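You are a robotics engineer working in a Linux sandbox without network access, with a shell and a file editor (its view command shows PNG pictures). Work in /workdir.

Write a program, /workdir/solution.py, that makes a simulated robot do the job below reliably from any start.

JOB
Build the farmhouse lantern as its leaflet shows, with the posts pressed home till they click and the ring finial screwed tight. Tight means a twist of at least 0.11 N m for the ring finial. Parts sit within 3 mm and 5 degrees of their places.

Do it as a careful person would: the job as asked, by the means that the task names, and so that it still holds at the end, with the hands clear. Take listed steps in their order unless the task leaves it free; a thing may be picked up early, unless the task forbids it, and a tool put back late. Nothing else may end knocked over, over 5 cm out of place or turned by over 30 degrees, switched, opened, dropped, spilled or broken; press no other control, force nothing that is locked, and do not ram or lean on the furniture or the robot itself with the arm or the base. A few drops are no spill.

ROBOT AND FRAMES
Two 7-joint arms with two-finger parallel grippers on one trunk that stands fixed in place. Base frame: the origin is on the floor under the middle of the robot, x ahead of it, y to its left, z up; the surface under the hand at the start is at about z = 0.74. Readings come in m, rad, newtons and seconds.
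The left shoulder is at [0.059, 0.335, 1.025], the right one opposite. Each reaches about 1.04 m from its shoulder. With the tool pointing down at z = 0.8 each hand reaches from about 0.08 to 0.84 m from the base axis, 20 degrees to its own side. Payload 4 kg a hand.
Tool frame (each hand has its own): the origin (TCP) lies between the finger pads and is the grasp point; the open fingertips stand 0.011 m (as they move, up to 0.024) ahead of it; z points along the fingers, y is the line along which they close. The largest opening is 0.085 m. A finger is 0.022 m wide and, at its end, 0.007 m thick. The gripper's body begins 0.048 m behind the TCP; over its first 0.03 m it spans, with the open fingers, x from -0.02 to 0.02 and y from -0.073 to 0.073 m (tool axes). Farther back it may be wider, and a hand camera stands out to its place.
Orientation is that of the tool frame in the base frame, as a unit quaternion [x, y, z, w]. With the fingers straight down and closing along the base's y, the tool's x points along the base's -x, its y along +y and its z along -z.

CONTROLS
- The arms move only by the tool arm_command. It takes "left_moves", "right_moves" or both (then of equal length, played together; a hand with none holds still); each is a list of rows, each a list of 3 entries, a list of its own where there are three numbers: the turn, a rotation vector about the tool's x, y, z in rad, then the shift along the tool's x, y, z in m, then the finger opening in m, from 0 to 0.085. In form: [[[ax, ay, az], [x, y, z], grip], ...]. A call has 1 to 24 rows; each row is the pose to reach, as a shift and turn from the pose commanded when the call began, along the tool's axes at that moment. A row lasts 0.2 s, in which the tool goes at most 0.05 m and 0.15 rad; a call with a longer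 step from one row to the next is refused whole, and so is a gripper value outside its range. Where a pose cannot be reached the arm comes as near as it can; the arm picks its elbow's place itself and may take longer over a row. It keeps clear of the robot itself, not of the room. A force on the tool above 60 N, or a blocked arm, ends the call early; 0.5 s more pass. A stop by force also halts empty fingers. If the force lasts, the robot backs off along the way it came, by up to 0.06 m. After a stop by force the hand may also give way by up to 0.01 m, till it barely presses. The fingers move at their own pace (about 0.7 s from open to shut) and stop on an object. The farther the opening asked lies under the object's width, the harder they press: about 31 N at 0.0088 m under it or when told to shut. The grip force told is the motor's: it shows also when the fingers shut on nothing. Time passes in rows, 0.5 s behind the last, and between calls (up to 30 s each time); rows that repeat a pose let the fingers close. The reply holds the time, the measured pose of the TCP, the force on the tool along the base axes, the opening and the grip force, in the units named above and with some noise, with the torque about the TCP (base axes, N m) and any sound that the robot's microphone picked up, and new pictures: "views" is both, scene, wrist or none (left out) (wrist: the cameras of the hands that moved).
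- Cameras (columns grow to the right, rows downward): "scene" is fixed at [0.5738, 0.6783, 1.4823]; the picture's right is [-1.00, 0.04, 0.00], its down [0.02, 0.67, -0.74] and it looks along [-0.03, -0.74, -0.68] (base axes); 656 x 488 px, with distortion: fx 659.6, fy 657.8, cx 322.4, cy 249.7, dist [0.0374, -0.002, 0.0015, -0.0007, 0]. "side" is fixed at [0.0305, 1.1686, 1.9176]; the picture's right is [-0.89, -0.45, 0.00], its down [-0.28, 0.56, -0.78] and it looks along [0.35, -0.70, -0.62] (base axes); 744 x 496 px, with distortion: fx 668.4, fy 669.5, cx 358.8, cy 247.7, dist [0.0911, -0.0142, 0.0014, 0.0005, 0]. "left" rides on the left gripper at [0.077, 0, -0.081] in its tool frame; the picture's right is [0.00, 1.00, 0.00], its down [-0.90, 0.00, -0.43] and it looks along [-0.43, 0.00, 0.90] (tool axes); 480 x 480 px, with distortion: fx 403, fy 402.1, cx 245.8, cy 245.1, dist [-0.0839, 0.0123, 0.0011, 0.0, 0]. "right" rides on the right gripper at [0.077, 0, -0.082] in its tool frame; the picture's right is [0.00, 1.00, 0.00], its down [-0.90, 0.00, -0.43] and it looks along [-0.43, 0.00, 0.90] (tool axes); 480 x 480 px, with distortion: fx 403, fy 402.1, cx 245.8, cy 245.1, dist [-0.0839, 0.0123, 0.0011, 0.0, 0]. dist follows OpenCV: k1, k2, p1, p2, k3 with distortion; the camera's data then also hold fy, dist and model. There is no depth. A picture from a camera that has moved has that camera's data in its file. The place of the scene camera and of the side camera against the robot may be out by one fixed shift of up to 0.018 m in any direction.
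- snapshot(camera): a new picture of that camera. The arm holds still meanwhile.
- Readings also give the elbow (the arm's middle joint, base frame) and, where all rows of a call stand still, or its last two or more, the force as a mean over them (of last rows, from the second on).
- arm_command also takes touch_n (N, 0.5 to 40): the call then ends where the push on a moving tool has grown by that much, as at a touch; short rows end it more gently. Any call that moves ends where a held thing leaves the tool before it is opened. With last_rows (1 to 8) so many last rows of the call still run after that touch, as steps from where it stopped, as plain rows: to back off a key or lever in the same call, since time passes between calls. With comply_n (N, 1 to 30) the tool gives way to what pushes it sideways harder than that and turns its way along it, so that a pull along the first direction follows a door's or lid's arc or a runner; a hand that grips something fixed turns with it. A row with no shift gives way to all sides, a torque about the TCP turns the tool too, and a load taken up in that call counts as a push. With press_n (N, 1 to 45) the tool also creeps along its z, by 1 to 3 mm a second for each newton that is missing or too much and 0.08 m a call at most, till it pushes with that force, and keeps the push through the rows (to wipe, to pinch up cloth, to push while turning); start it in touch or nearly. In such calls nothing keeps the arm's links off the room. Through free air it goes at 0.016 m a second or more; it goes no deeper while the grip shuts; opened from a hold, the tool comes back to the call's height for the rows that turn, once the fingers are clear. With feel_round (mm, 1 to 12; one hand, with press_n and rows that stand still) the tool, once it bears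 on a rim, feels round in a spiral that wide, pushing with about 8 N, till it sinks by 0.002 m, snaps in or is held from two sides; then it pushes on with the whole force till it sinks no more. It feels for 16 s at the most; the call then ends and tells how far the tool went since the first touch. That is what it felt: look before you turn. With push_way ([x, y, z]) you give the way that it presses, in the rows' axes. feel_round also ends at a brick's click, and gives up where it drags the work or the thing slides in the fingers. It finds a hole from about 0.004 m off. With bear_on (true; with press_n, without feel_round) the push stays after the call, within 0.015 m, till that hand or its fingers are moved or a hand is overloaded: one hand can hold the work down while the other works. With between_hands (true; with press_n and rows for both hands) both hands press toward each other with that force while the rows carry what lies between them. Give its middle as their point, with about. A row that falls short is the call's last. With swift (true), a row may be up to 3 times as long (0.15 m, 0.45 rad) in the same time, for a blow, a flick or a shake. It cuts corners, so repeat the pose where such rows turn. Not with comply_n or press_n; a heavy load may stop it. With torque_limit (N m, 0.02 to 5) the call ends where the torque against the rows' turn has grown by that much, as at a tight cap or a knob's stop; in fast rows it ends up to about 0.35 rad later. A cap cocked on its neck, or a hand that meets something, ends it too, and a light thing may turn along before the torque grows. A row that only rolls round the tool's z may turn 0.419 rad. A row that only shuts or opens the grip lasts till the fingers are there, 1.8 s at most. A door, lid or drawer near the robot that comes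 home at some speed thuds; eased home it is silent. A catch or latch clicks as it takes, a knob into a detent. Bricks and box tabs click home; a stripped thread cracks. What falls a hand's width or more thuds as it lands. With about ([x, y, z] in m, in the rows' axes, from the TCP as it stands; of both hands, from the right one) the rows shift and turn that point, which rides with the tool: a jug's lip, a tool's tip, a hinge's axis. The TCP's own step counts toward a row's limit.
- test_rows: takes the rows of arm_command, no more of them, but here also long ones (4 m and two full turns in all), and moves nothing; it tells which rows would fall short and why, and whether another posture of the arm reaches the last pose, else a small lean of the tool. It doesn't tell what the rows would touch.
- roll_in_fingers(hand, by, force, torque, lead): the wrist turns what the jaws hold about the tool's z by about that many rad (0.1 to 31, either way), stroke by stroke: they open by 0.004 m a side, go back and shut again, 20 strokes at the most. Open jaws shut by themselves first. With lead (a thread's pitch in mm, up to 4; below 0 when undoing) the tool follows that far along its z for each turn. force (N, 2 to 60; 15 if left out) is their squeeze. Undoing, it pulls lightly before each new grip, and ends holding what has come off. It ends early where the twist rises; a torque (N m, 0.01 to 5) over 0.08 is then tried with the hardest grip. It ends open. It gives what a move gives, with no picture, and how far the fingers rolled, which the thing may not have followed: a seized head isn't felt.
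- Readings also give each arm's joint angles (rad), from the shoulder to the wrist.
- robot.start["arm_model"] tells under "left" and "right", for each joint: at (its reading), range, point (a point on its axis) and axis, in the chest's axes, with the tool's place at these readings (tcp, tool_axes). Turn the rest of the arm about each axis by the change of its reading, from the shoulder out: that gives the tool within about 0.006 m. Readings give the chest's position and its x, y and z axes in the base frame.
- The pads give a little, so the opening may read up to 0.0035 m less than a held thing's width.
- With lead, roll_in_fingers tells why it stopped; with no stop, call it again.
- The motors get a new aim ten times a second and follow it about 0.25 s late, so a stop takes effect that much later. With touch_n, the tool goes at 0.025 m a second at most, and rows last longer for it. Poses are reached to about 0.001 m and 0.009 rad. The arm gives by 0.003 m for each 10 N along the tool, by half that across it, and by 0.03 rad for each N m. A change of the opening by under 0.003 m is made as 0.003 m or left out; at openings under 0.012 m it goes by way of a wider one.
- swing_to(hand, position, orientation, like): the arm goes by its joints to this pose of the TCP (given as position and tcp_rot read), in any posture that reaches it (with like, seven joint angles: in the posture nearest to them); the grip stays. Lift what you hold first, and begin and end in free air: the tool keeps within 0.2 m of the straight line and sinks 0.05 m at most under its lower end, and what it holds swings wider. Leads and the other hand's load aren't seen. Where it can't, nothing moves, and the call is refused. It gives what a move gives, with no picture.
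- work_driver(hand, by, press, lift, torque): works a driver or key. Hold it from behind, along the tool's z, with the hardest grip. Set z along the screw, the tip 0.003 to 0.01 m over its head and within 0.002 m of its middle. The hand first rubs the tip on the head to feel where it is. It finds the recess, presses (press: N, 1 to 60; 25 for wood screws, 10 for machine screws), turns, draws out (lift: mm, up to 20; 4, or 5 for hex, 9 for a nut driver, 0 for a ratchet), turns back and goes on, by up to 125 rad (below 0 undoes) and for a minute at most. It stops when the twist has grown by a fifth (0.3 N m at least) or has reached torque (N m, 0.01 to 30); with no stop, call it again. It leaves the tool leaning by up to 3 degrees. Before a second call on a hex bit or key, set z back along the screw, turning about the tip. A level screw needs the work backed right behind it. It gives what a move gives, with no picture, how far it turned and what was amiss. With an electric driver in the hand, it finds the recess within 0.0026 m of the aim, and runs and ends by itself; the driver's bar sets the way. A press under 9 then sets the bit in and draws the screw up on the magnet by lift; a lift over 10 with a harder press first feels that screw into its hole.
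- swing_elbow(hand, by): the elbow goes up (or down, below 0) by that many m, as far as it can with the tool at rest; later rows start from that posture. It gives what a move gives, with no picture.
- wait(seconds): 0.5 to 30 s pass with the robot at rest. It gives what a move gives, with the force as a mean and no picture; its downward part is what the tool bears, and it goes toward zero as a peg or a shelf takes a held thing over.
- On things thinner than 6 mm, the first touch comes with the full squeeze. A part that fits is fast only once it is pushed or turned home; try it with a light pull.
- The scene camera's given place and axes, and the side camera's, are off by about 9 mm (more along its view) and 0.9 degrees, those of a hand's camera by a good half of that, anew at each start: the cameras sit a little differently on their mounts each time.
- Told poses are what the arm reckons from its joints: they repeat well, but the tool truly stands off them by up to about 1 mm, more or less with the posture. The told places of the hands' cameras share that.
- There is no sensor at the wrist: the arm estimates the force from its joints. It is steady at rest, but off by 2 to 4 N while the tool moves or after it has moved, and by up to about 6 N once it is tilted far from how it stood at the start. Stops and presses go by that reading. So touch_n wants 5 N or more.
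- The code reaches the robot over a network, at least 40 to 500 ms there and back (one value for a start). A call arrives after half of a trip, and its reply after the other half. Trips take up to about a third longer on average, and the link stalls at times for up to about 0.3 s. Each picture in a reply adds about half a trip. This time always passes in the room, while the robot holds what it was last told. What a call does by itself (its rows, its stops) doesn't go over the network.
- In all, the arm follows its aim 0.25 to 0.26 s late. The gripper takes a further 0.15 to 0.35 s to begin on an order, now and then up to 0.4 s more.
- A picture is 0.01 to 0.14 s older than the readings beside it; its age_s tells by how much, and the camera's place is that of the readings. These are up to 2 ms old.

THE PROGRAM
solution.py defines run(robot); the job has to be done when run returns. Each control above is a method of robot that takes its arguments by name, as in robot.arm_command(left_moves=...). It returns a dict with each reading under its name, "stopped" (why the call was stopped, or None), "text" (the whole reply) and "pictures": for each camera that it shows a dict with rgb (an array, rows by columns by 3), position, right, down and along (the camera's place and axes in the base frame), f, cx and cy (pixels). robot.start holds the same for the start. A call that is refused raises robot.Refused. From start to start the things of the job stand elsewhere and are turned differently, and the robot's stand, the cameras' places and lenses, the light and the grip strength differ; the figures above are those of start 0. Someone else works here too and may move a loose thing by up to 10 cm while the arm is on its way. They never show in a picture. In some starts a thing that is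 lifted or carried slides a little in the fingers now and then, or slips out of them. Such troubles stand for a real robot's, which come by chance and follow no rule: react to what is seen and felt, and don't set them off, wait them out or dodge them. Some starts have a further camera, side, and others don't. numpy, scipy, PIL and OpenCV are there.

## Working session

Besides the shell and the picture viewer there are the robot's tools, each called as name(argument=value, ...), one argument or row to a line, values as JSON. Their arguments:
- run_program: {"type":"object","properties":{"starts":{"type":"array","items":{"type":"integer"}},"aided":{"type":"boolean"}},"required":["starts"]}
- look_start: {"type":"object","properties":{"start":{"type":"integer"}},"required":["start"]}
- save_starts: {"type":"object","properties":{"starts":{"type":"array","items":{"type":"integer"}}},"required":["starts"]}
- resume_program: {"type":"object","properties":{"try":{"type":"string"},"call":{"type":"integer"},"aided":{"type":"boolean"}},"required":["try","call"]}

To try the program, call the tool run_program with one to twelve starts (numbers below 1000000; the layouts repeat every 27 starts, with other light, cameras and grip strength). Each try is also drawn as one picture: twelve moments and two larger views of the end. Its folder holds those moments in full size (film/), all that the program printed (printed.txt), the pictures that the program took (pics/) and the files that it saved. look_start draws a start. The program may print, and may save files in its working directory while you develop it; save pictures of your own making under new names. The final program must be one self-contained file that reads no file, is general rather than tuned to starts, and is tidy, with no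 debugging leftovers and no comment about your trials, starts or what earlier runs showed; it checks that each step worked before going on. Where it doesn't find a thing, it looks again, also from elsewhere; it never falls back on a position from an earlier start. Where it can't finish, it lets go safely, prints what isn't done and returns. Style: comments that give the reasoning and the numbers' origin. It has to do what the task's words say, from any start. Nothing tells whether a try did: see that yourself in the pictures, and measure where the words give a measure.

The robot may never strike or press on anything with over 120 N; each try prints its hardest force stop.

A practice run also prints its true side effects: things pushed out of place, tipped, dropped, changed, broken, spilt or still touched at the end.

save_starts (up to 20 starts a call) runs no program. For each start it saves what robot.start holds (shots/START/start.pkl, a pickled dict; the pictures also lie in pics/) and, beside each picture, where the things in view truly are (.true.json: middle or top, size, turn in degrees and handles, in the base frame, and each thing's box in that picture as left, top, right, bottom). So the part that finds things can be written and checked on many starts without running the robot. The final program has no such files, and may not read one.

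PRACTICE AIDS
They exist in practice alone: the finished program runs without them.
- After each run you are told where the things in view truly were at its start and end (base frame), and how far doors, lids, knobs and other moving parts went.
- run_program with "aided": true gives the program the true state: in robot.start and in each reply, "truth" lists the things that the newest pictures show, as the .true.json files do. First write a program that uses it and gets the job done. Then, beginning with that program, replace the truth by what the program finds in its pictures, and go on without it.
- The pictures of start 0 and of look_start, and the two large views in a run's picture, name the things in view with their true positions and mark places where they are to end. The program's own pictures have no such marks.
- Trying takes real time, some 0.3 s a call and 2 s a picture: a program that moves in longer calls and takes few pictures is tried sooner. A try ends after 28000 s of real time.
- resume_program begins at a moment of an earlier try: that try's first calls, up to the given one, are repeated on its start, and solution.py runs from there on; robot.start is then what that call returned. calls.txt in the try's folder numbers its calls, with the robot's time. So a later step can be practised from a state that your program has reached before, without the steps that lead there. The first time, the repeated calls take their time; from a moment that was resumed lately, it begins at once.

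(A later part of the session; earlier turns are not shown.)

```bash
cd /workdir; cat src/j_job.py
```

```text
# ------------------------------------------------------------------------------------------
# The leaflet's steps
# ------------------------------------------------------------------------------------------

class Unfinished(Exception):
    """A step has failed too often."""


class Builder(Worker):
    TRIES = 8

    def __init__(self, robot):
        super().__init__(robot)
        self.seat = None          # the seat that is being filled
        self.hand = self.right    # the hand that set the last part in

    # -- trying again --

    def persist(self, what, step, *arguments, tries=TRIES):
        """Do a step; after a mishap put things in order and try again."""
        for attempt in range(tries):
            try:
                if attempt:
                    self.recover(attempt)
                result = step(*arguments)
                print(f"done: {what}")
                return result
            except Mishap as mishap:
                print(f"{what}: {mishap}")
        raise Unfinished(what)

    def check_hands(self):
        """A hand that carries nothing opens, lest it pull at what it was working on."""
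        for hand in self.hands:
            if hand.load and hand.opening < hand.load.width - 4.5 * MM:
                self.strike(hand.load)
            if not hand.load:
                hand.grip(max(hand.order, 24 * MM))

    def recover(self, attempt):
        """Find out how things stand now."""
        scene = self.scene
        self.check_hands()
        if self.seat and attempt % 3 == 2:
            for part in scene.loose(self.seat.kind):
                self.strike(part)
        scene.wary = scene.base is None or bool(scene.missing())
        for hand in self.hands:
            self.get_clear(hand)
        if self.seat is None:
            return
        views = self.find_lantern()
        if self.seat.kind in scene.missing():
            part = Part(self.seat.kind, self.seat.T)
            scene.parts.append(part)
            if not self.gauge_free(part, self.seat, views, self.seat.goals):
                scene.parts.remove(part)
        self.search(scene.last_seen)
        for hand in self.hands:
            if hand.load and attempt % 3 == 0:
                with suppress(NoWay):
                    self.move_aside(hand.load)

    def leave_off(self):
        """Put down what is held, and take both hands out of the way."""
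        for hand in self.hands:
            try:
                self.check_hands()
                if hand.load:
                    self.move_aside(hand.load)
            except Mishap as mishap:
                print(f"putting down: {mishap}")
        for hand in self.hands:
            try:
                if hand.load:
                    hand.glide(raised(hand.T, -0.3), step=4 * MM, touch_n=TOUCH)
                    self.let_go(hand, hand.opening + 12 * MM)
                self.park(hand)
            except Mishap as mishap:
                print(f"parking: {mishap}")

    # -- parts that are set in --

    def candidates(self, seat):
        """The loose parts for a seat. One that lies on the base is in the way of the others."""
        parts = self.scene.loose(seat.kind)
        if not parts:
            raise Mishap(f"no {seat.kind.name} is to be seen")
        return [p for p in parts if np.abs(apply(inv(self.scene.base.T), p.middle)[:2]).max() < 68 * MM] or parts

    def fetch(self, seat):
        """Get a part into a hand, in a grip in which it can be set in."""
        scene, kind = self.scene, seat.kind
        straight = kind.entry - kind.early + 3 * MM
        for _ in range(3):
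            for hand in self.hands:
                plan = hand.load and hand.load.kind is kind and held_plan(scene, hand, seat.goals, straight)
                if plan:
                    return plan
                if hand.load:
                    self.move_aside(hand.load)
            parts = self.candidates(seat)
            plan = best_plan(scene, self.hands, parts, kind.grasps, seat.goals, straight)
            if plan:
                self.approach(plan)
                self.watch(plan, seat, [plan.take.back, plan.take.up, plan.leave.up, plan.leave.back])
                self.take(plan)
                return plan
            plans = kind is not FINIAL and handover_plans(scene, self.hands, parts[0], seat.goals[0], straight)
            if plans:
                self.hand_over(*plans, seat)
            else:
                self.move_aside(parts[0])
        raise Mishap(f"no hand can set the {kind.name} in")

    def bring(self, seat):
        """Fetch a part and set it into its seat, with the other hand looking on. If the part has
        slid far in the fingers on the way, the hand needs another stance."""
        for _ in range(3):
            plan = self.fetch(seat)
            hand = self.hand = plan.hand
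            self.travel(hand, plan.leave.up.tools[-1], plan.leave.up.joints)
            if plan.take is None or hand.other.is_parked:
                self.watch(plan, seat, [plan.leave.up, plan.leave.back])
            self.align(plan.part, seat)
            if np.less(apart(inv(plan.part.local), plan.grasp.T), (8 * MM, 7 * DEG)).all():
                break
        self.insert(plan.part, seat)
        return plan

    def install(self, seat):
        part = next((p for p in self.scene.loose(seat.kind) if seat.holds(p.T)), None)
        if part is None:
            plan = self.bring(seat)
            part = plan.part
            self.let_go(plan.hand, plan.leave.opening)
            if not self.gauge_free(part, seat, [plan.hand.look(), plan.hand.other.look()]):
                self.lose(part, f"the {part.kind.name} isn't at its seat")
            if not seat.holds(part.T):
                raise Mishap(f"the {part.kind.name} doesn't sit right")
        self.count_in(part, seat)
        return part

    def fit_part(self, what, kind, anchor, offset):
        self.seat = Seat(kind, anchor, offset)
        return self.persist(what, self.install, self.seat)

    def centre_wreath(self, wreath):
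        """The wreath lands anywhere in its play, which is as wide as the job allows. If it lies
        far to one side, push it in with the side of the shut fingers."""
        base = self.scene.base
        seat = Seat(WREATH, base, np.eye(4))
        for _ in range(3):
            off = (wreath.T - base.T)[:3, 3] * [1, 1, 0]
            if norm(off) < 1.4 * MM:
                return
            # The wreath's radius and half a finger's width, with the fingertips 3 mm over the base.
            there = base.T[:3, 3] + unit(off) * (45 + 11) * MM + (3 * MM + fingertip(0)) * Z
            away = unit(off) * (norm(off) + 4 * MM)
            turns = np.array([(side, skew) for side in (0, 180) for skew in (0, 10, -10)])
            tools = [tool_pose(there + away, heading(off) + (side + skew) * DEG, 0.0) for side, skew in turns]
            hand = self.reach_in(tools, np.abs(turns[:, 1]) / 10, 0.0, self.hand)
            start = hand.aim
            hand.glide(shift(-away) @ start, step=1 * MM, touch_n=TOUCH)
            hand.glide(start, step=4 * MM)
            self.get_clear(hand)
            hand.grip(WIDE_OPEN)
            self.gauge_free(wreath, seat, [hand.look(), hand.other.look()])
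            self.count_in(wreath, seat)

    def press_home(self, post, clicks):
        """A post slides in the fingers before its catch takes, so push on its top with the
        fingertips, astride the dowel. The hand leans a little, so that a known edge of the
        tips bears, and that edge goes over the post's axis; more lean makes the wrist give."""
        if self.line.clicks > clicks:
            return
        top, opening = apply(post.T, (POST_LENGTH + 4) * MM * Z), 12 * MM
        turns = np.array([(yaw, lean) for yaw in range(-90, 91, 15) for lean in (3, 6, 9, 12, 16)])
        tools = [tool_pose(top, yaw * DEG, lean * DEG) @ shift(9.5 * MM, 0, -fingertip(opening)) for yaw, lean in turns]
        hand = self.reach_in(tools, (turns[:, 1] / 6) ** 2, opening, self.hand)
        above = hand.aim
        touched = hand.glide(raised(above, -16 * MM), step=1 * MM, touch_n=TOUCH)
        for force in (26, 38):
            # The catch takes at about 16 N. The post has 2 mm to go; a hand that went further has slid off.
            if touched and self.line.clicks == clicks and hand.T[2, 3] > above[2, 3] - 9 * MM:
                hand.press(force, rows=8)
        hand.glide(raised(hand.T, 45 * MM), step=10 * MM)
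        if self.line.clicks == clicks:
            raise Mishap("the post doesn't click")

    # -- the finial --

    def clear_round_base(self):
        """Move what lies so near the base that no hand could get at it once the lantern is up."""
        scene = self.scene
        lantern = Body([Solid(box(68, 68, -24, POST_LENGTH + 20), box(25, 25, 200, 220))], scene.base.T)
        bodies = scene.obstacles(*scene.parts) + [lantern]
        for part in [p for p in scene.parts if p.kind in (ROOF, DISC, FINIAL)]:
            sites = (Site(hand, part.kind, part.kind.grasps, part.T, 20 * MM, bodies) for hand in self.hands)
            stances = (site.best(g) for site in sites for g in range(len(site.grasps)))
            if part.host or not any(stance and stance.cost < 6 for stance in stances):
                self.move_aside(part)

    def straddle(self, finial, seat):
        """Lower open fingers over the ring, with the other hand looking on from the side."""
        sites = [Site(hand, FINIAL, ASTRIDE, finial.T, 0.0, self.scene.obstacles(finial), cant=2) for hand in self.hands]
        plans = [Plan(site.hand, finial, grasp, site.best(g), site.best(g)) for site in sites for g, grasp in enumerate(ASTRIDE) if site.best(g)]
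        plan = min(plans, key=lambda plan: plan.take.cost, default=None)
        if plan is None:
            raise Mishap("no hand reaches the ring from above")
        self.approach(plan)
        self.watch(plan, seat, [plan.take.back])
        if plan.hand.glide(plan.take.back.tools[0], step=5 * MM, touch_n=TOUCH + 2):
            raise Mishap("the fingers met something on the way to the ring")
        return plan

    def regrip(self, hand, finial, seat):
        """Open, roll the wrist back by half a turn, look how the ring stands, and square up to it."""
        hand.grip(60 * MM)   # the ring is 43 mm across
        hand.note_aim(None)
        if hand.rolled > 25 * DEG:
            hand.roll(-np.pi, 20 * DEG)
        if not self.gauge_free(finial, seat, [hand.look(), hand.other.look()]) or not seat.holds(finial.T):
            self.lose(finial, "the finial doesn't stand on the stud")
        tool = min((seat.home(finial.T) @ grasp.T for grasp in ASTRIDE), key=lambda T: apart(T, hand.T)[1])
        hand.glide(hand.eased(tool, apply(finial.T, FINIAL.shape.middle), 8 * DEG), step=4 * MM, turn_step=0.14)

    STROKE_END = 100 * DEG   # of the wrist's roll, whose ends are at 175 degrees either way

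    def twist(self, hand, force, most, step):
        """Grip the ring, bear down and turn. True if the twist rose by 0.3 N m, or by 0.2 N m from
        one call to the next, since each call counts the rise anew."""
        hand.grip(0.0)
        if not 4 * MM < hand.opening < 10 * MM:
            raise Mishap("the fingers didn't shut on the ring")
        hand.press(force)
        end, slack, stopped = min(hand.rolled + most, self.STROKE_END), hand.reading("moment")[2], False
        while hand.rolled < end - 2 * DEG and not stopped:
            stopped = hand.roll(min(end - hand.rolled, 24 * step), step, press_n=force, torque_limit=0.3)
            stopped = stopped or abs(hand.reading("moment")[2] - slack) > 0.2
        hand.press(7)   # so that the fingers don't dive when they open
        return stopped

    def screw_on(self, seat):
        """Half a turn at a time. While the finial runs free, the fingers stay 12 mm apart and
        drive the ring like a fork, which puts no side load on the loose roof. The lantern would
        turn along at 0.2 N m, so for the last 1.6 mm the hand grips and bears down with 25 N,
        which holds it to about 0.7 N m. The torque reading wanders by 0.1 N m either way, so a
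        rise of 0.3 N m is well over the 0.11 N m asked for, and well under the 0.8 N m that the
        thread bears. Tight is two such stops in a row, with the foot down on the disc."""
        finial = (self.scene.fitted(FINIAL) or [self.install(seat)])[0]
        plan = self.straddle(finial, seat)
        hand, to_go, idle, stops = plan.hand, seat.LENGTH, 0.0, 0
        for _ in range(24):
            self.regrip(hand, finial, seat)
            seen, start = seat.to_go(finial.T), hand.rolled
            to_go = min(to_go, seen)
            started = to_go < seat.LENGTH - 0.8 * MM
            if stops >= 2 and seen < 1.2 * MM:
                self.get_clear(hand)
                return
            if stops == 4:
                break
            if idle > 4 * np.pi and not started:
                # It only stands on the stud's tip, so it can be lifted off and set on anew.
                self.close_on(plan, lambda: None)
                break
            if started and to_go > 1.6 * MM:
                hand.grip(12 * MM)
                hand.roll(self.STROKE_END - start, 12 * DEG)
                start += 13 * DEG   # the ring's play in the fork
            else:
                stopped = self.twist(hand, 25 if started else 7, *((30 * DEG, 2 * DEG) if stops else (2 * np.pi, 5 * DEG)))
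                stops = stops + 1 if stopped and started else 0
            turned = max(hand.rolled - start, 0.0)
            sunk = seat.LEAD * turned / (2 * np.pi)
            finial.local = finial.local @ upright(-sunk * Z, -turned)
            to_go, idle = (to_go - sunk, 0.0) if started else (to_go, idle + turned)
        raise Mishap("the finial isn't tight")

    def build(self):
        self.persist("finding the parts", self.survey)
        base = self.scene.base
        holder = self.fit_part("candle holder", HOLDER, base, shift(-12 * MM * Z))
        wreath = self.fit_part("wreath", WREATH, holder, shift(12 * MM * Z))
        self.persist("centring the wreath", self.centre_wreath, wreath)
        self.fit_part("candle", CANDLE, holder, shift(4 * MM * Z))
        with suppress(Unfinished):
            self.persist("making room round the base", self.clear_round_base, tries=3)
        # Far ones first, so that no hand has to reach over what stands already.
        for number, (x, y) in enumerate(CORNERS, 1):
            clicks = self.line.clicks
            post = self.fit_part(f"post {number}", POST, base, shift(x * MM, y * MM, 0))
            self.persist(f"pressing post {number} home", self.press_home, post, clicks)
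        for number, side in enumerate((0, -90, 90, 180), 1):
            self.fit_part(f"panel {number}", PANEL, base, turn(side * DEG * Z) @ shift(PITCH * MM * X))
        frame = self.fit_part("top frame", FRAME, base, shift(POST_LENGTH * MM * Z))
        roof = self.fit_part("roof", ROOF, frame, shift(4 * MM * Z))
        self.fit_part("disc", DISC, roof, shift(CHIMNEY_TOP * MM * Z))
        self.seat = Thread(FINIAL, roof, shift(((CHIMNEY_TOP + 10) * MM + Thread.LENGTH) * Z))
        self.persist("ring finial", self.screw_on, self.seat)


def run(robot):
    builder = Builder(robot)
    try:
        builder.build()
        print("The lantern is built.")
    except Unfinished as step:
        print(f"Not done: {step}, and the steps after it.")
    builder.leave_off()
```

```bash
cd /workdir; cat src/i_work.py
```

```text
# ------------------------------------------------------------------------------------------
# Getting about, looking round, taking and leaving parts
# ------------------------------------------------------------------------------------------

TOUCH = 6   # N; the force estimate wanders by up to 4 N in a move


class Worker:
    """Both hands and what they know of the table."""

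    def __init__(self, robot):
        self.line = Robot(robot)
        self.hands = self.left, self.right = self.line.hands
        self.scene = Scene(table_height=0.74)
        self.first_views = [hand.view(hand.lens) for hand in self.hands]

    # -- moving --

    def space(self, hand, others=None, opening=None):
        """The room of a hand. others stands for the other arm, if that is not to be taken as it is."""
        load = hand.load and Body(hand.load.kind.shape.solids, hand.load.local)
        bodies = self.scene.obstacles(hand.load) + (hand.other.bodies(20 * MM) if others is None else others)
        return Space(hand, Room(bodies), hand.opening if opening is None else opening, load)

    def get_clear(self, hand):
        """Draw a hand out of a tight place: straight up with a load, else as best it goes."""
        space = self.space(hand, hand.other.bodies())
        if space.gap(hand.T, hand.joints) > CLEAR - 5 * MM:
            return
        back = -hand.T[:3, 2]
        pivot = apply(hand.load.T, hand.load.kind.feet.mean(0)) if hand.load else None
        ways = [space.way_out(hand.T, hand.joints, direction, pivot, worst=-np.inf)
                for direction in ([Z] if hand.load else [back, Z, unit(back + Z)])]
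        way = max(filter(None, ways), key=lambda way: way.gap, default=None)
        hand.play(way.tools[1:] if way else [raised(hand.T, k * 10 * MM) for k in range(1, 9)])

    def travel(self, hand, tool, joints, make_room=True):
        """Bring a hand to a pose in the clear, parking the other one if that is in the way."""
        for attempt in range(4):
            self.get_clear(hand)
            route = self.space(hand).route(hand.joints, joints)
            if make_room and (route is None or attempt == 2):
                self.park(hand.other)
                route = self.space(hand).route(hand.joints, joints)
            if route is None:
                break
            if len(route) == 1 and np.abs(joints - hand.joints).max() < 0.25:
                hand.glide(tool)
            else:
                all(hand.swing_to(T, via) for T, via in zip([*hand.forward(route)[1][:-1], tool], route))
            if np.less(apart(hand.T, tool), (8 * MM, 3 * DEG)).all():
                return
        raise NoWay(f"the {hand.name} hand has no clear way")

    def park(self, hand):
        if not hand.is_parked:
            self.travel(hand, hand.forward(hand.parked)[1][0], hand.parked, make_room=False)

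    def reach_in(self, tools, costs, opening, favourite):
        """Lower the empty fingers of the hand that can do it best to one of these poses. Returns that hand."""
        choices = [(cost + (hand is not favourite), tool, joints, hand) for hand in self.hands
                   for cost, tool, joints in self.reachable(hand, tools, costs)]
        for _, tool, joints, hand in sorted(choices, key=lambda choice: choice[0]):
            way = self.space(hand, [], opening).way_out(tool, joints, Z, worst=0.5 * MM)
            if way:
                self.get_clear(hand)
                hand.grip(opening)
                if self.space(hand, opening=opening).way_out(tool, joints, Z, worst=way.gap - 0.1 * MM) is None:
                    self.park(hand.other)
                self.travel(hand, way.tools[-1], way.joints)
                if hand.glide(tool, step=4 * MM, touch_n=TOUCH):
                    raise Mishap("the fingers met something on their way down")
                return hand
        raise Mishap("no hand reaches there")

    @staticmethod
    def reachable(hand, tools, costs):
        """Those of the poses that a hand reaches, with their joint angles and whole cost, cheapest first."""
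        joints, strains = hand.postures(np.array(tools)[:, None])
        costs = strains + costs + 0.15 * np.abs(joints[:, 0] - hand.joints).max(1)
        return [(costs[k], tools[k], joints[k, 0]) for k in np.argsort(costs) if np.isfinite(costs[k])]

    # -- looking round --

    def see(self, target, distance=0.45, yaw=0, lean=25, hand=None):
        """A view of a point from about this side, by default with the free hand on its side; [] if there is none."""
        hand = hand or (self.left if target[1] > self.scene.board[1, 3] + 0.05 else self.right)
        hand = hand.other if hand.load else hand
        changes = np.array([(d, y, n) for d in (0, 1, 2) for y in (-2, -1, 0, 1, 2) for n in (-1, 0, 1, 2)])
        tools = [hand.aimed(target, distance + 0.05 * d, (yaw + 20 * y) * DEG, (lean + 10 * n) * DEG) for d, y, n in changes]
        space = self.space(hand, others=[], opening=WIDE_OPEN)
        clear = (choice for choice in self.reachable(hand, tools, (changes ** 2).sum(1)) if space.gap(*choice[1:]) >= CLEAR)
        for _, tool, joints in islice(clear, 0, 12, 4):
            if self.post(hand, tool, joints):
                return [hand.look()]
        return []

    def post(self, hand, tool, joints, make_room=True):
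        """Bring a free hand to a place from which it is to look. False if it can't get there."""
        self.get_clear(hand)
        hand.grip(WIDE_OPEN)
        try:
            self.travel(hand, tool, joints, make_room)
        except NoWay:
            return False
        return True

    def sweeps(self, near=None):
        """Views of the table, a few at a time, each lot from other sides than the last. The cameras
        take in 0.5 m from a height of 0.45 m."""
        if near is not None:
            yield self.see(np.array([*near[:2], self.scene.board[2, 3]]), 0.4)
        for x, yaw, lean in ((0, 0, 25), (-0.12, 40, 35), (0.08, -40, 45)):
            yield sum((self.see(apply(self.scene.board, (x, y, 0)), 0.45, yaw, lean) for y in (-0.32, -0.05, 0.25)), [])

    def survey(self):
        """Find the base, calibrate the cameras on it, and find the other parts."""
        scene = self.scene
        views = list(self.first_views)
        scene.parts, scene.base = [], None
        for wide in self.sweeps():
            if found := scene.seek(BASE, wide):
                break
        else:
            raise Mishap("the base is not to be seen")
        scene.base = Part(BASE, found[0])
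        scene.parts.append(scene.base)
        for hand in self.hands[::-1]:
            for yaw, lean in ((-70, 55), (20, 10)):
                views += self.see(scene.base.T[:3, 3], 0.33, hand.side * yaw, lean, hand)
        if scene.calibrate(wide + views) < 0.5:
            raise Mishap("the views of the base disagree")
        scene.find_board(wide + views)
        scene.take_stock(wide)
        self.search()
        scene.stands = [Body(STANDS[p.kind], p.T) for p in scene.loose() if p.kind in STANDS and tilt_of(p.T) < 5 * DEG]

    def search(self, near=None):
        """Look for the missing parts, from more and more sides. Meanwhile the hands keep high."""
        scene, views, sweeps = self.scene, [], self.sweeps(near)
        while scene.missing() and (lot := next(sweeps, None)) is not None:
            views += lot
            for part in scene.loose():
                if any(scene.gone(part, view) for view in lot):
                    scene.parts.remove(part)
            scene.take_stock(views, fallen=True)
        scene.wary = False

    def find_lantern(self):
        """Look at the lantern from two sides and follow it, if it has been moved. Returns the views."""
        scene = self.scene
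        target = scene.base.T[:3, 3] + 0.05 * Z
        views = self.see(target, 0.4, -50, 50) + self.see(target, 0.4, 50, 50)
        if not (scene.follow_lantern(views) or scene.follow_lantern(views + self.see(target, 0.55, 0, 15))):
            raise Mishap("the lantern is not to be seen")
        return views

    def strike(self, part):
        """Strike a part from the scene, to be looked for again."""
        self.scene.last_seen = part.middle
        self.scene.parts.remove(part)
        if part.host in self.hands:
            part.host.load = None

    def lose(self, part, why):
        """Give up a try at a part. Unless it is held, where it lies is now in doubt."""
        if part.host not in self.hands:
            self.strike(part)
        raise Mishap(why)

    def check_on(self, part, view):
        """Bring a loose part's pose up to date, and make sure that the others in view lie as they did."""
        scene = self.scene
        T, edges = scene.refine(part.kind, part.T, [view], [part], spread=2.5 * MM)
        if edges < 0.55 and verdict(scene.scans([view], part.kind, part), part.kind.shape, T)[0] < 0.4:
            self.lose(part, f"the {part.kind.name} is no longer where it was")
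        part.local = T
        for other in scene.loose():
            if other is not part and scene.gone(other, view):
                self.lose(other, f"the {other.kind.name} is no longer where it was")

    # -- taking --

    def approach(self, plan):
        self.get_clear(plan.hand)
        plan.hand.grip(plan.take.opening)
        self.travel(plan.hand, plan.take.back.tools[-1], plan.take.back.joints, make_room=plan.part.host not in self.hands)

    def close_on(self, plan, look):
        """Close in on a part and shut the fingers, looking again on the way, since someone may move it."""
        hand, part, grasp = plan.hand, plan.part, plan.grasp

        def square():
            return part.kind.nearest(part.T, plan.take.T) @ grasp.T

        for back in (42 * MM, 0, 0):
            look()
            tool = hand.eased(backed(square(), back), part.T[:3, 3], part.kind.cant)
            if apart(hand.T, tool)[0] > 1 * MM and hand.glide(tool, step=5 * MM, touch_n=TOUCH + 2):
                # Round a flat part the fingertips come within 1 mm of the board, and may touch it.
                if apart(hand.T, square())[0] < 2.5 * MM:
                    break
                self.lose(part, f"the fingers met something on the way to the {part.kind.name}")
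        hand.grip(0.0)
        if not grasp.width - 3.5 * MM < hand.opening < grasp.width + 3 * MM:
            hand.grip(plan.take.opening)
            self.lose(part, f"the fingers didn't shut on the {part.kind.name}")
        # The pads have centred and squared the part; along them it stays where it was.
        off = to_six(inv(hand.T) @ square())
        part.host, part.local, part.width = hand, from_six(off * [0, 1, 0, 1, 0, 1]) @ inv(grasp.T), hand.opening
        hand.load = part

    def take(self, plan):
        self.close_on(plan, lambda: self.check_on(plan.part, plan.hand.look()))
        self.get_clear(plan.hand)

    def hand_over(self, first, second, seat):
        """Lift a part with one hand and pass it to the other."""
        giver, part = first.hand, first.part

        def look():
            part.local = self.gauge_held(part, seat, [giver.look(), giver.other.look()]).grip

        self.approach(first)
        self.take(first)
        self.park(second.hand)
        self.travel(giver, first.leave.up.tools[-1], first.leave.up.joints)
        self.approach(second)
        self.close_on(second, look)
        giver.load = None
        giver.grip(first.leave.opening)
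        giver.glide(backed(giver.T, 70 * MM), step=8 * MM)
        self.park(giver)

    def aside_plan(self, part):
        """A plan to put a part on a bare spot of the board, upright if a hand can manage that."""
        scene, kind = self.scene, part.kind
        for side in sorted((-0.22, 0.0, 0.22), key=lambda side: abs(side - part.T[1, 3] + scene.board[1, 3])):
            spots = [spot for view in self.see(apply(scene.board, (-0.03, side, 0))) for spot in scene.bare_spots(view)]
            for poses in kind.on_board:
                goals = [scene.resting(kind, shift(spot) @ T @ shift(-kind.shape.middle)) for spot in spots for T in poses]
                plan = held_plan(scene, part.host, goals, 10 * MM) if part.host else best_plan(scene, self.hands, [part], kind.lifts, goals, 10 * MM)
                if plan:
                    return plan
        raise NoWay(f"the {kind.name} can't be put on a bare spot")

    def move_aside(self, part):
        """Put a part, held or not, on a bare spot of the board."""
        plan = self.aside_plan(part)
        hand = plan.hand
        if not part.host:
            self.approach(plan)
            self.take(plan)
        self.travel(hand, plan.leave.up.tools[-1], plan.leave.up.joints)
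        down = plan.leave.T @ inv(part.local)
        if not hand.glide(raised(down, 4 * MM), step=2.5 * MM, touch_n=TOUCH):
            hand.glide(raised(down, -2 * MM), step=1 * MM, touch_n=TOUCH)
        self.let_go(hand, plan.leave.opening)
        part.local = plan.leave.T
        self.check_on(part, hand.look())

    # -- setting in --

    def viewpoint(self, plan, seat, ways):
        """Where the free hand sees best how the part meets its seat, out of the way of these moves."""
        hand, observer, kind = plan.hand, plan.hand.other, seat.kind
        passing = [body for way in ways for T in way.tools[::6] + way.tools[-1:]
                   for body in hand.limbs(way.joints, T, plan.leave.opening, 20 * MM)]
        passing += [Body(kind.shape.solids, T @ inv(plan.grasp.T)) for T in plan.leave.up.tools[::5]]
        passing += [Body(ROLLING_HAND, plan.leave.up.tools[0], 20 * MM)] * (plan.part.host is self.scene.base)
        space = self.space(observer, passing, WIDE_OPEN)
        over = raised(plan.leave.T, kind.entry - kind.early + 3 * MM)
        target, held = apply(over, kind.feet.mean(0)), over @ plan.grasp.T
        screens = hand.limbs(plan.leave.up.joints, held, plan.grasp.width)
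        own = View(hand.lens, [held, hand.mount], [Body(finger_solids(int(plan.grasp.width / MM)), held)])
        gauge = Gauge(self.scene, seat, plan.part, (held, inv(plan.grasp.T)))
        tools = [observer.aimed(target, distance, yaw * DEG, lean * DEG)
                 for distance in (0.2, 0.27, 0.35) for yaw in range(-120, 121, 20) for lean in (55, 75, 95)]
        best, least = None, np.inf
        for cost, tool, joints in self.reachable(observer, [observer.T] + tools, np.r_[-0.5, np.zeros(len(tools))]):
            if cost < min(least - 2, 6) and space.gap(tool, joints) >= CLEAR:
                side = View(observer.lens, [tool, observer.mount], screens + [Body(finger_solids(85), tool)])
                cost += gauge.doubt([own, side]) / (0.03 * MM)
                if cost < least:
                    best, least = (tool, joints), cost
        return best

    def watch(self, plan, seat, ways):
        """Post the free hand beside the seat, or park it if it can't stand anywhere there."""
        observer = plan.hand.other
        for _ in range(3):
            viewpoint = self.viewpoint(plan, seat, ways)
            if viewpoint and (apart(viewpoint[0], observer.T)[0] < 2 * MM or self.post(observer, *viewpoint, make_room=False)):
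                return
            if viewpoint:
                observer.refused.append(viewpoint[1])
        self.park(observer)

    def gauge_held(self, part, seat, views):
        """Measure how a held part sits in the fingers. True fits agree by 0.55 to 1, false ones by less."""
        def gauge(grip, reach):
            return Gauge(self.scene, seat, part, (views[0].chain[0], grip)).measure(views, reach)

        best = gauge(part.local, 7)
        if best.agreement < 0.9:
            slid = max((gauge(grip, 4) for grip in slid_grips(views, part, part.local, 5)), key=lambda gauge: gauge.agreement)
            if slid.agreement > best.agreement + 0.05:
                best = gauge(slid.grip, 3)
        if best.agreement < 0.35:
            raise Mishap(f"the {part.kind.name} isn't in the fingers as it was")
        return best

    def align(self, part, seat):
        """Measure a held part against its seat."""
        views, before = [part.host.look(), part.host.other.look()], self.scene.base.T
        gauge = self.gauge_held(part, seat, views)
        if gauge.lantern < 0.75 and self.scene.follow_lantern(views):
            gauge = self.gauge_held(part, seat, views)
        if gauge.lantern < 0.55 or apart(before, self.scene.base.T)[0] > 15 * MM:
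            raise Mishap("the lantern is no longer where it was")
        gauge.adopt()

    def holding(self, part, seat, height):
        """The tool pose that holds a part so high over its seat."""
        goal = raised(seat.home(part.T), height)
        return part.host.eased(goal @ inv(part.local), apply(goal, part.kind.feet.mean(0)), 20 * DEG)

    def height(self, part, seat):
        return seat.error(part.T)[2, 3]

    def lower(self, part, seat, start, end, step, aside=(0, 0, 0)):
        """Move a held part down along its seat's axis. True if it touched something."""
        heights = np.linspace(start, end, max(int(abs(start - end) / step + 0.9), 1) + 1)[1:]
        return part.host.play([shift(aside) @ self.holding(part, seat, h) for h in heights], touch_n=TOUCH)

    def seated(self, part, seat):
        """Whether a held part is nearer to its seat than to the rim. After a touch the hand gives way by up to 2 mm."""
        kind = part.kind
        return self.height(part, seat) < kind.early + min(0.55 * (kind.entry - kind.early), 4.2 * MM)

    def sink(self, part, seat, aside):
        """Lower a part from just over the rim till it touches: slowly past the rim and onto the seat."""
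        kind = part.kind
        stops = np.minimum.accumulate([kind.entry + 2 * MM, kind.entry - 3 * MM, 3 * MM, -4 * MM])
        stops = np.maximum(stops, kind.early) if kind.early else stops
        for start, end, step in zip(stops, stops[1:], (1 * MM, 5 * MM, 1 * MM)):
            if start > end and self.lower(part, seat, start, end, step, aside * (start > kind.entry)):
                return

    def insert(self, part, seat):
        """Each entry meets the rim with its own chance error, so a second one from a hair to the
        side mostly goes in where the first didn't. A touch that comes too early may also be the
        seat, met by a part that has slid in the fingers, so measure before lifting it again."""
        hand, over, clicks = part.host, part.kind.entry + 4 * MM, self.line.clicks
        hand.glide(self.holding(part, seat, self.height(part, seat)), step=5 * MM)
        stops = np.linspace(self.height(part, seat), over, 4)
        any(self.lower(part, seat, start, end, 5 * MM) for start, end in zip(stops, stops[1:]))
        for attempt in range(8):
            self.align(part, seat)
            if not (self.seated(part, seat) or self.line.clicks > clicks):
                if self.height(part, seat) < over - 3 * MM:
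                    self.lower(part, seat, self.height(part, seat), over, 5 * MM)
                aside = 0.15 * MM * attempt * level(2.4 * attempt)
                hand.glide(shift(aside) @ self.holding(part, seat, over - 2 * MM), step=2 * MM)
                self.sink(part, seat, aside)
            if self.seated(part, seat) or self.line.clicks > clicks:
                return
        if not seat.holds(part.T):
            raise Mishap(f"the {part.kind.name} doesn't go in")

    def let_go(self, hand, opening):
        """Open, and draw back along the fingers."""
        hand.load.pass_to(None)
        hand.load = None
        hand.grip(opening)
        self.get_clear(hand)

    def gauge_free(self, part, seat, views, guesses=None):
        """Measure a part that stands at or near its seat. False if it isn't there."""
        def measure():
            gauges = (Gauge(self.scene, seat, part, near=T).measure(views, 6) for T in guesses or [part.T])
            return max(gauges, key=lambda gauge: gauge.agreement)

        gauge = measure()
        if gauge.lantern < 0.75 and self.scene.follow_lantern(views):
            gauge = measure()
        if gauge.agreement > 0.4:
            gauge.adopt()
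        return gauge.agreement > 0.4

    def count_in(self, part, seat):
        """From now on a part that sits right goes with the base."""
        error = seat.error(part.T)
        offset = np.clip(error[:3, 3], -part.kind.play, part.kind.play) * [1, 1, 0]
        part.local = inv(self.scene.base.T) @ seat.home(part.T) @ upright(offset, yaw_of(error))
        part.host, part.anchor = self.scene.base, seat.anchor
```

```bash
cd /workdir; cat src/h_align.py src/d_arm.py
```

```text
# ------------------------------------------------------------------------------------------
# Measuring a part against the lantern
# ------------------------------------------------------------------------------------------

class Seat:
    """Where a part belongs: at an offset from the part that carries it."""

    def __init__(self, kind, anchor, offset):
        self.kind, self.anchor, self.offset = kind, anchor, offset

    @property
    def T(self):
        return self.anchor.T @ self.offset

    @property
    def goals(self):
        """The poses at which a hand may leave the part."""
        return [raised(self.T, self.kind.early)]

    def home(self, T):
        """Of the poses that are right for the part, the one most like this."""
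        return self.kind.nearest(self.T, T)

    def error(self, T):
        return inv(self.home(T)) @ T

    def holds(self, T):
        """Whether a part at this pose sits right: within the job's 3 mm and 5 degrees, less what a fit may err."""
        error = self.error(T)
        return norm(error[:2, 3]) < max(2.5 * MM, self.kind.play + 1.5 * MM) and abs(error[2, 3]) < 2.8 * MM and norm(rotvec(error)) < 4.5 * DEG


class Thread(Seat):
    """The start of the stud's thread. It takes the finial at any turn, and leads it down from there."""

    LENGTH, LEAD = 6.1 * MM, 1 * MM

    @property
    def goals(self):
        return [self.T @ turn(Z * yaw * DEG) for yaw in range(0, 180, 15)]

    def home(self, T):
        local = inv(self.T) @ T
        return self.T @ upright(np.clip(local[2, 3], -self.LENGTH, 0) * Z, yaw_of(local))

    def to_go(self, T):
        """How far the finial's foot is above the disc."""
        return self.LENGTH + (inv(self.T) @ T)[2, 3]


SLIP = [1 * DEG, 4 * DEG, 1 * DEG], [3 * MM, 0.6 * MM, 4 * MM]   # the pads leave three ways to slide


class Gauge:
    """Fits a part and the lantern together to the pictures of both hands. Each camera then
    measures the one against the other, so that errors in its own pose all but cancel, and the
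    second camera supplies the depth that the first one lacks. A held part is sought near a
    grip (the tool's pose, and the part's in it); any other at its seat, turned like near."""

    def __init__(self, scene, seat, part, grip=None, near=None):
        self.scene, self.seat, self.part = scene, seat, part
        self.base = Unknown(scene.levelled(scene.base.T), [0.1 * DEG, 0.1 * DEG, 2 * DEG], [3 * MM, 3 * MM, 1.5 * MM])
        self.chains = {scene.base: [self.base]}
        for other in sorted(scene.fitted(POST, FRAME, ROOF, DISC, seat.anchor.kind), key=lambda p: p.T[2, 3]):
            if other is not part:
                play = other.kind.play
                sigmas = [0.1 * DEG, 0.1 * DEG, play / (50 * MM)], [play, play, 0.3 * MM]
                self.chains[other] = self.chains[other.anchor] + [inv(other.anchor.T) @ other.T, Unknown(np.eye(4), *sigmas)]
        self.seat_chain = self.chains[seat.anchor] + [seat.offset]
        self.chains[part] = ([grip[0], Unknown(np.eye(4), *SLIP), grip[1]] if grip else
                             self.seat_chain + [inv(seat.T) @ seat.home(near), Unknown(np.eye(4), 3 * DEG, 3 * MM)])

    @property
    def grip(self):
        return product(self.chains[self.part][1:])

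    def sights(self, views, only=None):
        """The sights of each part. The first view's told pose sets the frame."""
        eyes = [backwards(views[0].chain)] + [backwards(shaken(view, 0.15 * DEG, 1.2 * MM)) for view in views[1:]]
        bodies = {part: Body(part.kind.shape.solids, product(self.chains.get(part, [part.T]))) for part in self.scene.parts}
        return {part: [Sight(view, part.kind.shape, eye + chain, [body for p, body in bodies.items() if p is not part])
                       for view, eye in zip(views, eyes)]
                for part, chain in self.chains.items() if only is None or part in only}

    def doubt(self, views):
        """How well these views would tell the part's feet from where they have to go."""
        shown = self.sights(views, [self.part, self.seat.anchor] + self.scene.fitted(POST, DISC))
        return doubt(sum(shown.values(), []), backwards(self.seat_chain) + self.chains[self.part], self.part.kind.feet)

    def measure(self, views, reach):
        """Fit, and tell how well the part and the lantern agree with the pictures."""
        shown = self.sights(views)
        fit(sum(shown.values(), []), np.geomspace(reach, 1.5, 7))
        own = shown.pop(self.part)
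        self.agreement, self.lantern = agreement(own), agreement(sum(shown.values(), []))
        return self

    def adopt(self):
        """Take the result over into the scene."""
        self.scene.base.local = self.base.T
        for part, chain in self.chains.items():
            T = product(chain[1:])
            if part is self.part:
                part.local = T if part.host else product(chain)
            elif part.host:
                part.local = upright([*T[:2, 3], part.local[2, 3]], yaw_of(T))


def slid_grips(views, part, grip, count):
    """The grips that fit two views best after a slide between the pads, along them and round
    their middle. Long edges look the same after a slide, so a fit alone would stay where it
    started; here all slides are tried, on the slope of the pictures across the part's edges."""
    tool = views[0].chain[0]
    down = unit(-tool[2, :3] * [1, 0, 1])
    turns = np.r_[0:12:1.5, 12:45:3, 45:95:5][:None if part.kind is FINIAL else 14] * DEG
    turns = np.r_[-turns[:0:-1], turns]
    moves = np.array([along * down + aside * np.cross(Y, down) for along in np.arange(-9, 36, 1.5) for aside in np.arange(-12, 13, 1.5)]) * MM
    scores = np.zeros((len(turns), len(moves)))
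    for view in views:
        eye = inv(view.T) @ tool
        slope = np.dstack([cv2.Sobel(np.log(view.image.mean(2) + 25), -1, *way) / 8 for way in ((1, 0), (0, 1))])
        # The steepest slope nearby, in each of 8 directions.
        maps = [grown(np.abs(slope @ level(k * np.pi / 8)[:2]).astype(np.float32), 2) for k in range(8)]
        maps = np.dstack([np.clip(maps[k] - 0.5 * maps[k - 4], 0, 0.03) for k in range(8)])
        for k, angle in enumerate(turns):
            turned = turn(Y * angle) @ grip
            sight = Sight(view, part.kind.shape, [eye @ shift(10 * MM * down) @ turned])
            if len(sight.samples):
                sight.lay_out()
                some = slice(0, None, len(sight.samples) // 100 + 1)
                pixels = view.pixels(apply(eye, apply(turned, sight.samples[some, :3]) + moves[:, None]))
                columns, rows = np.rint(pixels).astype(int).clip(0, view.size - 1).transpose(2, 0, 1)
                found = maps[rows, columns, np.rint(heading(sight.normal[some]) * 8 / np.pi).astype(int) % 8] * view.inside(pixels)
                scores[k] += found @ sight.vote[some] / (sight.vote[some].sum() + 8)
    grips = []
    for k, m in zip(*np.unravel_index(np.argsort(-scores, axis=None)[:400], scores.shape)):
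        T = shift(moves[m]) @ turn(Y * turns[k]) @ grip
        if all(norm(apply(T, part.kind.shape.corners) - apply(other, part.kind.shape.corners)).max() > 5 * MM for other in grips):
            grips.append(T)
    return grips[:count]


# ------------------------------------------------------------------------------------------
# The arms
# ------------------------------------------------------------------------------------------

WIDE_OPEN = 0.085


@lru_cache(maxsize=None)
def finger_solids(opening_mm):
    """Both fingers with their links, pads first, in the tool's frame (from side views of a hand)."""
    half, tip = opening_mm / 2, fingertip(opening_mm * MM) / MM
    knuckle, heel = (half + 7.5, tip - 44.5), (half + 25.5, tip - 51)
    crank = np.array([56.9, -65.2]) + np.array([5.2, -24.4]) * opening_mm / 85

    def link(half_x, side, *joints):
        return Solid([(x, side * (y + dy), z + dz) for x in (half_x, -half_x) for y, z in joints
                      for dy, dz, _ in circle(6, 0, count=6)])

    solids = [Solid(box(11, 3.5, tip - 37.5, tip, 0, side * (half + 3.5))) for side in (1, -1)]
    for side in (1, -1):
        solids += [Solid(box(10.5, 3, tip - 40, tip - 6, 0, side * (half + 10))), link(14, side, knuckle, heel),
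                   link(19.5, side, knuckle, (13.2, -77.5)), link(14, side, heel, crank), link(19.5, side, crank, (30, -84))]
    return solids


PALM = [Solid(box(20, 22, -60, -48), box(20, 42, -96, -75)),
        Solid(circle(39, -250, count=12), circle(39, -95, count=12)),
        Solid(box(15, 23, -117, -78, -40)),
        Solid([(x, y, z) for y in (15, -15) for x, z in ((37, -125), (37, -112), (64, -90), (89, -79), (100, -101), (75, -115))]),
        Solid(box(26, 47, -163, -134, 56))]


ROLLING_HAND = [Solid(circle(108, -170, count=16), circle(108, -75, count=16), circle(50, 25, count=16))]


def hand_solids(opening):
    return finger_solids(int(round(opening / MM))) + PALM


def tool_pose(place, yaw, lean):
    """Fingers down, the camera on the side that yaw points to, the fingers tipped that way by lean."""
    return upright(place, yaw) @ turn(X * np.pi) @ turn(Y * lean)


class Arm:
    """The geometry of one arm: a ball joint at the shoulder, an elbow and a ball joint at the
    wrist. The real one has offsets of some mm, which is near enough to choose postures by."""

    GIRTH = 0.05
    SWIVELS = np.array([0, 25, -20]) * DEG   # the elbow, outward from straight above

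    def __init__(self, start, name):
        model = start["arm_model"][name]
        joints = np.array(model["point"] + [model["tcp"]])
        self.side = 1 if name == "left" else -1
        self.shoulder = np.array(start["chest position"]) + [joints[0, 0], joints[0, 1], joints[1, 2]]
        self.upper, self.fore, self.wrist = norm(np.diff(joints[1::2], axis=0))
        # The last 6 mm of the full stretch take the elbow through 15 degrees; it lags there.
        self.reach = self.upper + self.fore - 0.007
        self.limits = np.array(model["range"])[:, 1]
        self.signs = np.array([-1, 1, 1, 1, 1, 1, 1] if name == "left" else [1, 1, -1, 1, -1, 1, -1])
        self.links = [[Solid(circle(self.GIRTH / MM, -40, count=8), circle(self.GIRTH / MM, length / MM + 40, count=8))]
                      for length in (self.upper, self.fore, 0.03)]
        self.refused = []   # postures that the robot wouldn't swing to
        # Out of the other hand's way, and above all that can stand on the table.
        self.parked = self.postures(tool_pose((0.36, self.side * 0.41, 1.1), self.side * 15 * DEG, 10 * DEG)[None, None])[0][0, 0]

    def forward(self, joints):
        """For rows of joint angles: the places of shoulder, elbow and wrist, and the tool's pose."""
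        t = np.atleast_2d(joints) * self.signs
        upper = Rotation.from_euler("ZY", t[:, :2])
        fore = upper * Rotation.from_euler("ZY", t[:, 2:4])
        hand = fore * Rotation.from_euler("ZYZ", t[:, 4:] + [0, 0, np.pi])
        elbow = self.shoulder + upper.apply(Z) * self.upper
        wrist = elbow + fore.apply(Z) * self.fore
        tools = np.tile(np.eye(4), (len(t), 1, 1))
        tools[:, :3, :3], tools[:, :3, 3] = hand.as_matrix(), wrist + hand.apply(Z) * self.wrist
        return np.stack([np.broadcast_to(self.shoulder, elbow.shape), elbow, wrist], 1), tools

    def elbow(self, span, swivel):
        """The elbow's place for a place of the wrist, both counted from the shoulder."""
        stretch, along = np.minimum(norm(span), self.reach)[..., None], unit(span)
        ahead = np.minimum((self.upper ** 2 - self.fore ** 2 + stretch ** 2) / (2 * stretch), self.upper)
        above = unit(Z - along * along[..., 2:])
        outward = np.cross(above, along) * self.side
        return ahead * along + np.sqrt(self.upper ** 2 - ahead ** 2) * (np.cos(swivel) * above + np.sin(swivel) * outward)

    def backward(self, tools, swivel, flip):
        """Joint angles for tool poses, and how far the wrist is from the shoulder."""
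        span = tools[:, :3, 3] - tools[:, :3, 2] * self.wrist - self.shoulder
        elbow = self.elbow(span, swivel)
        back = np.where((elbow[:, :2] * span[:, :2]).sum(1) < 0, -1, 1)
        first = np.c_[heading(elbow * back[:, None]), back * np.arccos(unit(elbow)[:, 2])]
        upper = Rotation.from_euler("ZY", first)
        f = upper.inv().apply(unit(span - elbow))
        second = np.c_[heading(f), np.arccos(np.clip(f[:, 2], -1, 1))]
        M = (upper * Rotation.from_euler("ZY", second)).inv().as_matrix() @ tools[:, :3, :3]
        third = np.c_[heading(M[:, :, 2] * flip), flip * np.arccos(np.clip(M[:, 2, 2], -1, 1)),
                      np.arctan2(-flip * M[:, 2, 1], flip * M[:, 2, 0])]
        return np.c_[first, second, third] * self.signs, norm(span)

    def strain(self, joints, stretch):
        """How awkward postures are. Near a joint's end, at full stretch and where two axes line
        up, straight moves make the elbow wander off or fall short."""
        q = np.abs(joints)
        cost = ((q[:, 2] / 1.2) ** 2 + (q[:, 4] / 1.8) ** 2 + (q[:, 6] / 2.1) ** 4 + (q[:, 5] / 1.9) ** 8
                + 3 * np.exp(-(q[:, 5] / 0.3) ** 2) + 0.7 * np.exp(-(q[:, 1] / 0.15) ** 2)
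                + (np.maximum(stretch - self.reach + 0.04, 0) / 0.028) ** 2
                + sum(1.5 * (np.abs(joints - refused).max(1) < 0.3) for refused in self.refused))
        return np.where((q > self.limits - 0.12).any(1) | (stretch > self.reach + 1e-4), np.inf, cost)

    def postures(self, tools):
        """For rows of tool poses that lie on a short way each: the least awkward joint angles that
        follow the way, and their strain (inf: out of reach)."""
        count, stops = tools.shape[:2]
        ways = [self.backward(tools.reshape(-1, 4, 4), swivel, flip) for swivel in self.SWIVELS for flip in (1, -1)]
        joints = np.array([way[0] for way in ways]).reshape(-1, count, stops, 7)
        costs = np.array([self.strain(*way) for way in ways]).reshape(-1, count, stops).max(2)
        costs = np.where(np.ptp(joints, axis=2).max(2) < 1, costs, np.inf) + np.repeat(np.abs(self.SWIVELS), 2)[:, None]
        best = costs.argmin(0), np.arange(count)
        return joints[best], costs[best]

    def following(self, tool, joints):
        """The joint angles that a straight move from this posture to a pose nearby ends in, or None."""
        (shoulder, elbow, wrist), = self.forward(joints)[0]
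        along = unit(wrist - shoulder)
        above = unit(Z - along * along[2])
        swivel = np.arctan2((elbow - shoulder) @ np.cross(above, along) * self.side, (elbow - shoulder) @ above)
        ways = [self.backward(tool[None], swivel, flip) for flip in (1, -1)]
        q, stretch = min(ways, key=lambda way: norm(way[0][0] - joints))
        return q[0] if np.isfinite(self.strain(q, stretch)[0]) and np.abs(q[0] - joints).max() < 1.2 else None

    def eased(self, tools, pivots, most):
        """Tool poses, leant about points toward the shoulder as far as the arm's reach and the
        wrist's bend ask for."""
        wrists = tools[..., :3, 3] - tools[..., :3, 2] * self.wrist
        span = wrists - self.shoulder
        axis = np.cross(span, wrists - pivots)
        too_far = 1.08 * (norm(span) - self.reach + 0.5 * MM) * norm(span) / np.maximum(norm(axis), 1e-6)
        too_bent = np.arccos((unit(span - self.elbow(span, 0.0)) * tools[..., :3, 2]).sum(-1).clip(-1, 1)) - self.limits[5] + 0.14
        lean = np.clip(np.maximum(too_far, too_bent), 0, most)
        R = Rotation.from_rotvec((unit(axis) * lean[..., None]).reshape(-1, 3)).as_matrix().reshape(tools.shape[:-2] + (3, 3))
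        leant = tools.copy()
        leant[..., :3, 3] -= pivots
        leant[..., :3, :] = R @ leant[..., :3, :]
        leant[..., :3, 3] += pivots
        return leant

    def balls(self, places, tool):
        """Centres of balls that fill the arm from above the shoulder to the hand."""
        stops = np.vstack([places, backed(tool, self.wrist - 0.06)[:3, 3]])
        return np.vstack([np.linspace(a, b, n) for a, b, n in zip(stops, stops[1:], (9, 7, 2))])[2:]

    def limbs(self, joints, tool, opening, padding=0.0):
        """The bodies of the arm and the hand in a posture."""
        stops = np.vstack([self.forward(joints)[0][0], tool[:3, 3]])
        return [Body(hand_solids(opening), tool, padding)] + [
            Body(link, shift(a) @ swing(Z, b - a), padding) for link, a, b in zip(self.links, stops, stops[1:])]


class Robot:
    """The line to the robot: the newest readings, and what the microphone has picked up."""

    def __init__(self, robot):
        self.robot, self.readings, self.clicks = robot, robot.start, 0
        self.hands = Hand(self, "left"), Hand(self, "right")

    def call(self, control, **arguments):
        try:
            reply = getattr(self.robot, control)(**arguments)
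        except self.robot.Refused as refusal:
            raise NoWay(f"{control} was refused: {refusal}") from refusal
        if "left_position" in reply:
            self.readings = reply
        heard = [line for line in reply["text"].splitlines() if line.startswith("heard")]
        self.clicks += any("snap" in line or "click" in line for line in heard)
        return reply


class Hand(Arm):
    """One arm as it stands, with its camera, and the ways to move it."""

    def __init__(self, line, name):
        start = line.readings
        super().__init__(start, name)
        self.line, self.name = line, name
        self.order = WIDE_OPEN
        self.load = None
        self.lens = start["pictures"][name]
        self.told_mount = inv(self.T) @ camera_pose(self.lens)
        self.mount = self.told_mount
        self.note_aim(None)

    def reading(self, what):
        return np.array(self.line.readings[f"{self.name}_{what}"])

    @property
    def T(self):
        return pose(Rotation.from_quat(self.reading("tcp_rot")).as_matrix(), self.reading("position"))

    @property
    def joints(self):
        return self.reading("joint angles")

    @property
    def opening(self):
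        return float(self.reading("opening"))

    @property
    def is_parked(self):
        return apart(self.T, self.forward(self.parked)[1][0])[0] < 20 * MM

    @property
    def other(self):
        return next(hand for hand in self.line.hands if hand is not self)

    def bodies(self, padding=0.0):
        return self.limbs(self.joints, self.T, self.opening, padding)

    def view(self, picture):
        """The camera's axes are told to one more decimal than the tool's, so they give the turn."""
        tool = pose(camera_pose(picture)[:3, :3] @ self.told_mount[:3, :3].T, self.T[:3, 3])
        view = View(picture, [tool, self.mount], [Body(finger_solids(int(round(self.opening / MM))), tool)] + self.other.bodies())
        view.hand = self
        return view

    def aimed(self, target, distance, yaw, lean):
        """The tool pose from which the camera looks straight at a point."""
        T = tool_pose((0, 0, 0), yaw, lean)
        return shift(target - apply(T @ self.mount, distance * Z)) @ T

    def look(self):
        return self.view(self.line.call("snapshot", camera=self.name)["pictures"][self.name])

    def outcome(self, reply):
        """True if the move ended at the touch or the twist that was asked for; other stops raise."""
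        stopped = reply["stopped"] or ""
        if stopped and "asked" not in stopped:
            raise Mishap(stopped)
        if self.load and self.opening < self.load.width - 4.5 * MM:
            raise Mishap(f"the {self.load.kind.name} has slipped out")
        return bool(stopped)

    def play(self, poses, **options):
        """Go through these poses, one a row. True if that ended at a touch or a twist asked for."""
        for first in range(0, len(poses), 24):
            these = poses[first:first + 24]
            steps = [to_six(inv(self.aim) @ T) for T in these]
            rows = [[step[:3].tolist(), step[3:].tolist(), self.order] for step in steps]
            reply = self.line.call("arm_command", **{f"{self.name}_moves": rows}, **options)
            self.note_aim(None if reply["stopped"] or "press_n" in options else these[-1], norm(steps[-1][3:]) > 1 * MM)
            if self.outcome(reply):
                return True
        return False

    def note_aim(self, asked, moved=True):
        """Rows count from the commanded pose, which isn't told. The joints move in steps of 0.1
        degrees, so each move lands about 0.4 mm off it by chance. Undoing the last such error
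        would only add it to the next; the mean over several moves tells the commanded pose."""
        distance, angle = (np.inf, np.inf) if asked is None else apart(asked, self.T)
        if distance > 2 * MM or angle > 0.6 * DEG:
            self.aim, self.landings = self.T, 1
        else:
            self.landings = min(self.landings + moved, 6)
            self.aim = between(asked, self.T, moved / self.landings)

    def glide(self, *stops, step=0.02, turn_step=0.08, **options):
        """Straight lines through these poses, so far and so much round in each row."""
        poses = [self.aim]
        for stop in stops:
            start = poses[-1]
            distance, angle = apart(start, stop)
            count = max(1, int(np.ceil(max(distance / step, angle / turn_step))))
            poses += [between(start, stop, (k + 1) / count) for k in range(count)]
        return self.play(poses[1:], **options)

    @property
    def rolled(self):
        """How far the wrist stands from its middle, turning about the fingers."""
        return self.joints[6] * self.signs[6]

    def roll(self, angle, step, **options):
        count = int(np.ceil(abs(angle) / step - 1e-6))
        return self.play([self.aim @ turn(Z * angle * (k + 1) / count) for k in range(count)], **options)

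    def press(self, force, rows=6):
        """Push straight down. The push stays until the hand is moved."""
        self.play([self.aim] * rows, press_n=force, push_way=(-self.T[2, :3]).tolist())

    def grip(self, opening):
        if abs(opening - self.order) > 1e-4:
            self.order = float(np.clip(opening, 0.0, WIDE_OPEN))
            self.play([self.aim])

    def swing_to(self, T, joints):
        """The robot refuses a swing that comes near itself. Rows along the same path are never
        refused, but may fall short or end in another posture. True if the swing was made."""
        quaternion = Rotation.from_matrix(T[:3, :3]).as_quat()
        try:
            reply = self.line.call("swing_to", hand=self.name, position=T[:3, 3].tolist(), orientation=quaternion.tolist(), like=joints.tolist())
        except NoWay:
            self.refused.append(joints)
            for stop in [*self.forward(np.linspace(self.joints, joints, 13)[1:-1])[1], T]:
                self.glide(stop)
                if apart(self.T, stop)[0] > 10 * MM:
                    break
            return False
        self.note_aim(None)
        self.outcome(reply)
        return True


def camera_pose(picture):
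    u, _, v = np.linalg.svd(np.c_[picture["right"], picture["down"], picture["along"]])
    return pose(u @ v, picture["position"])
```

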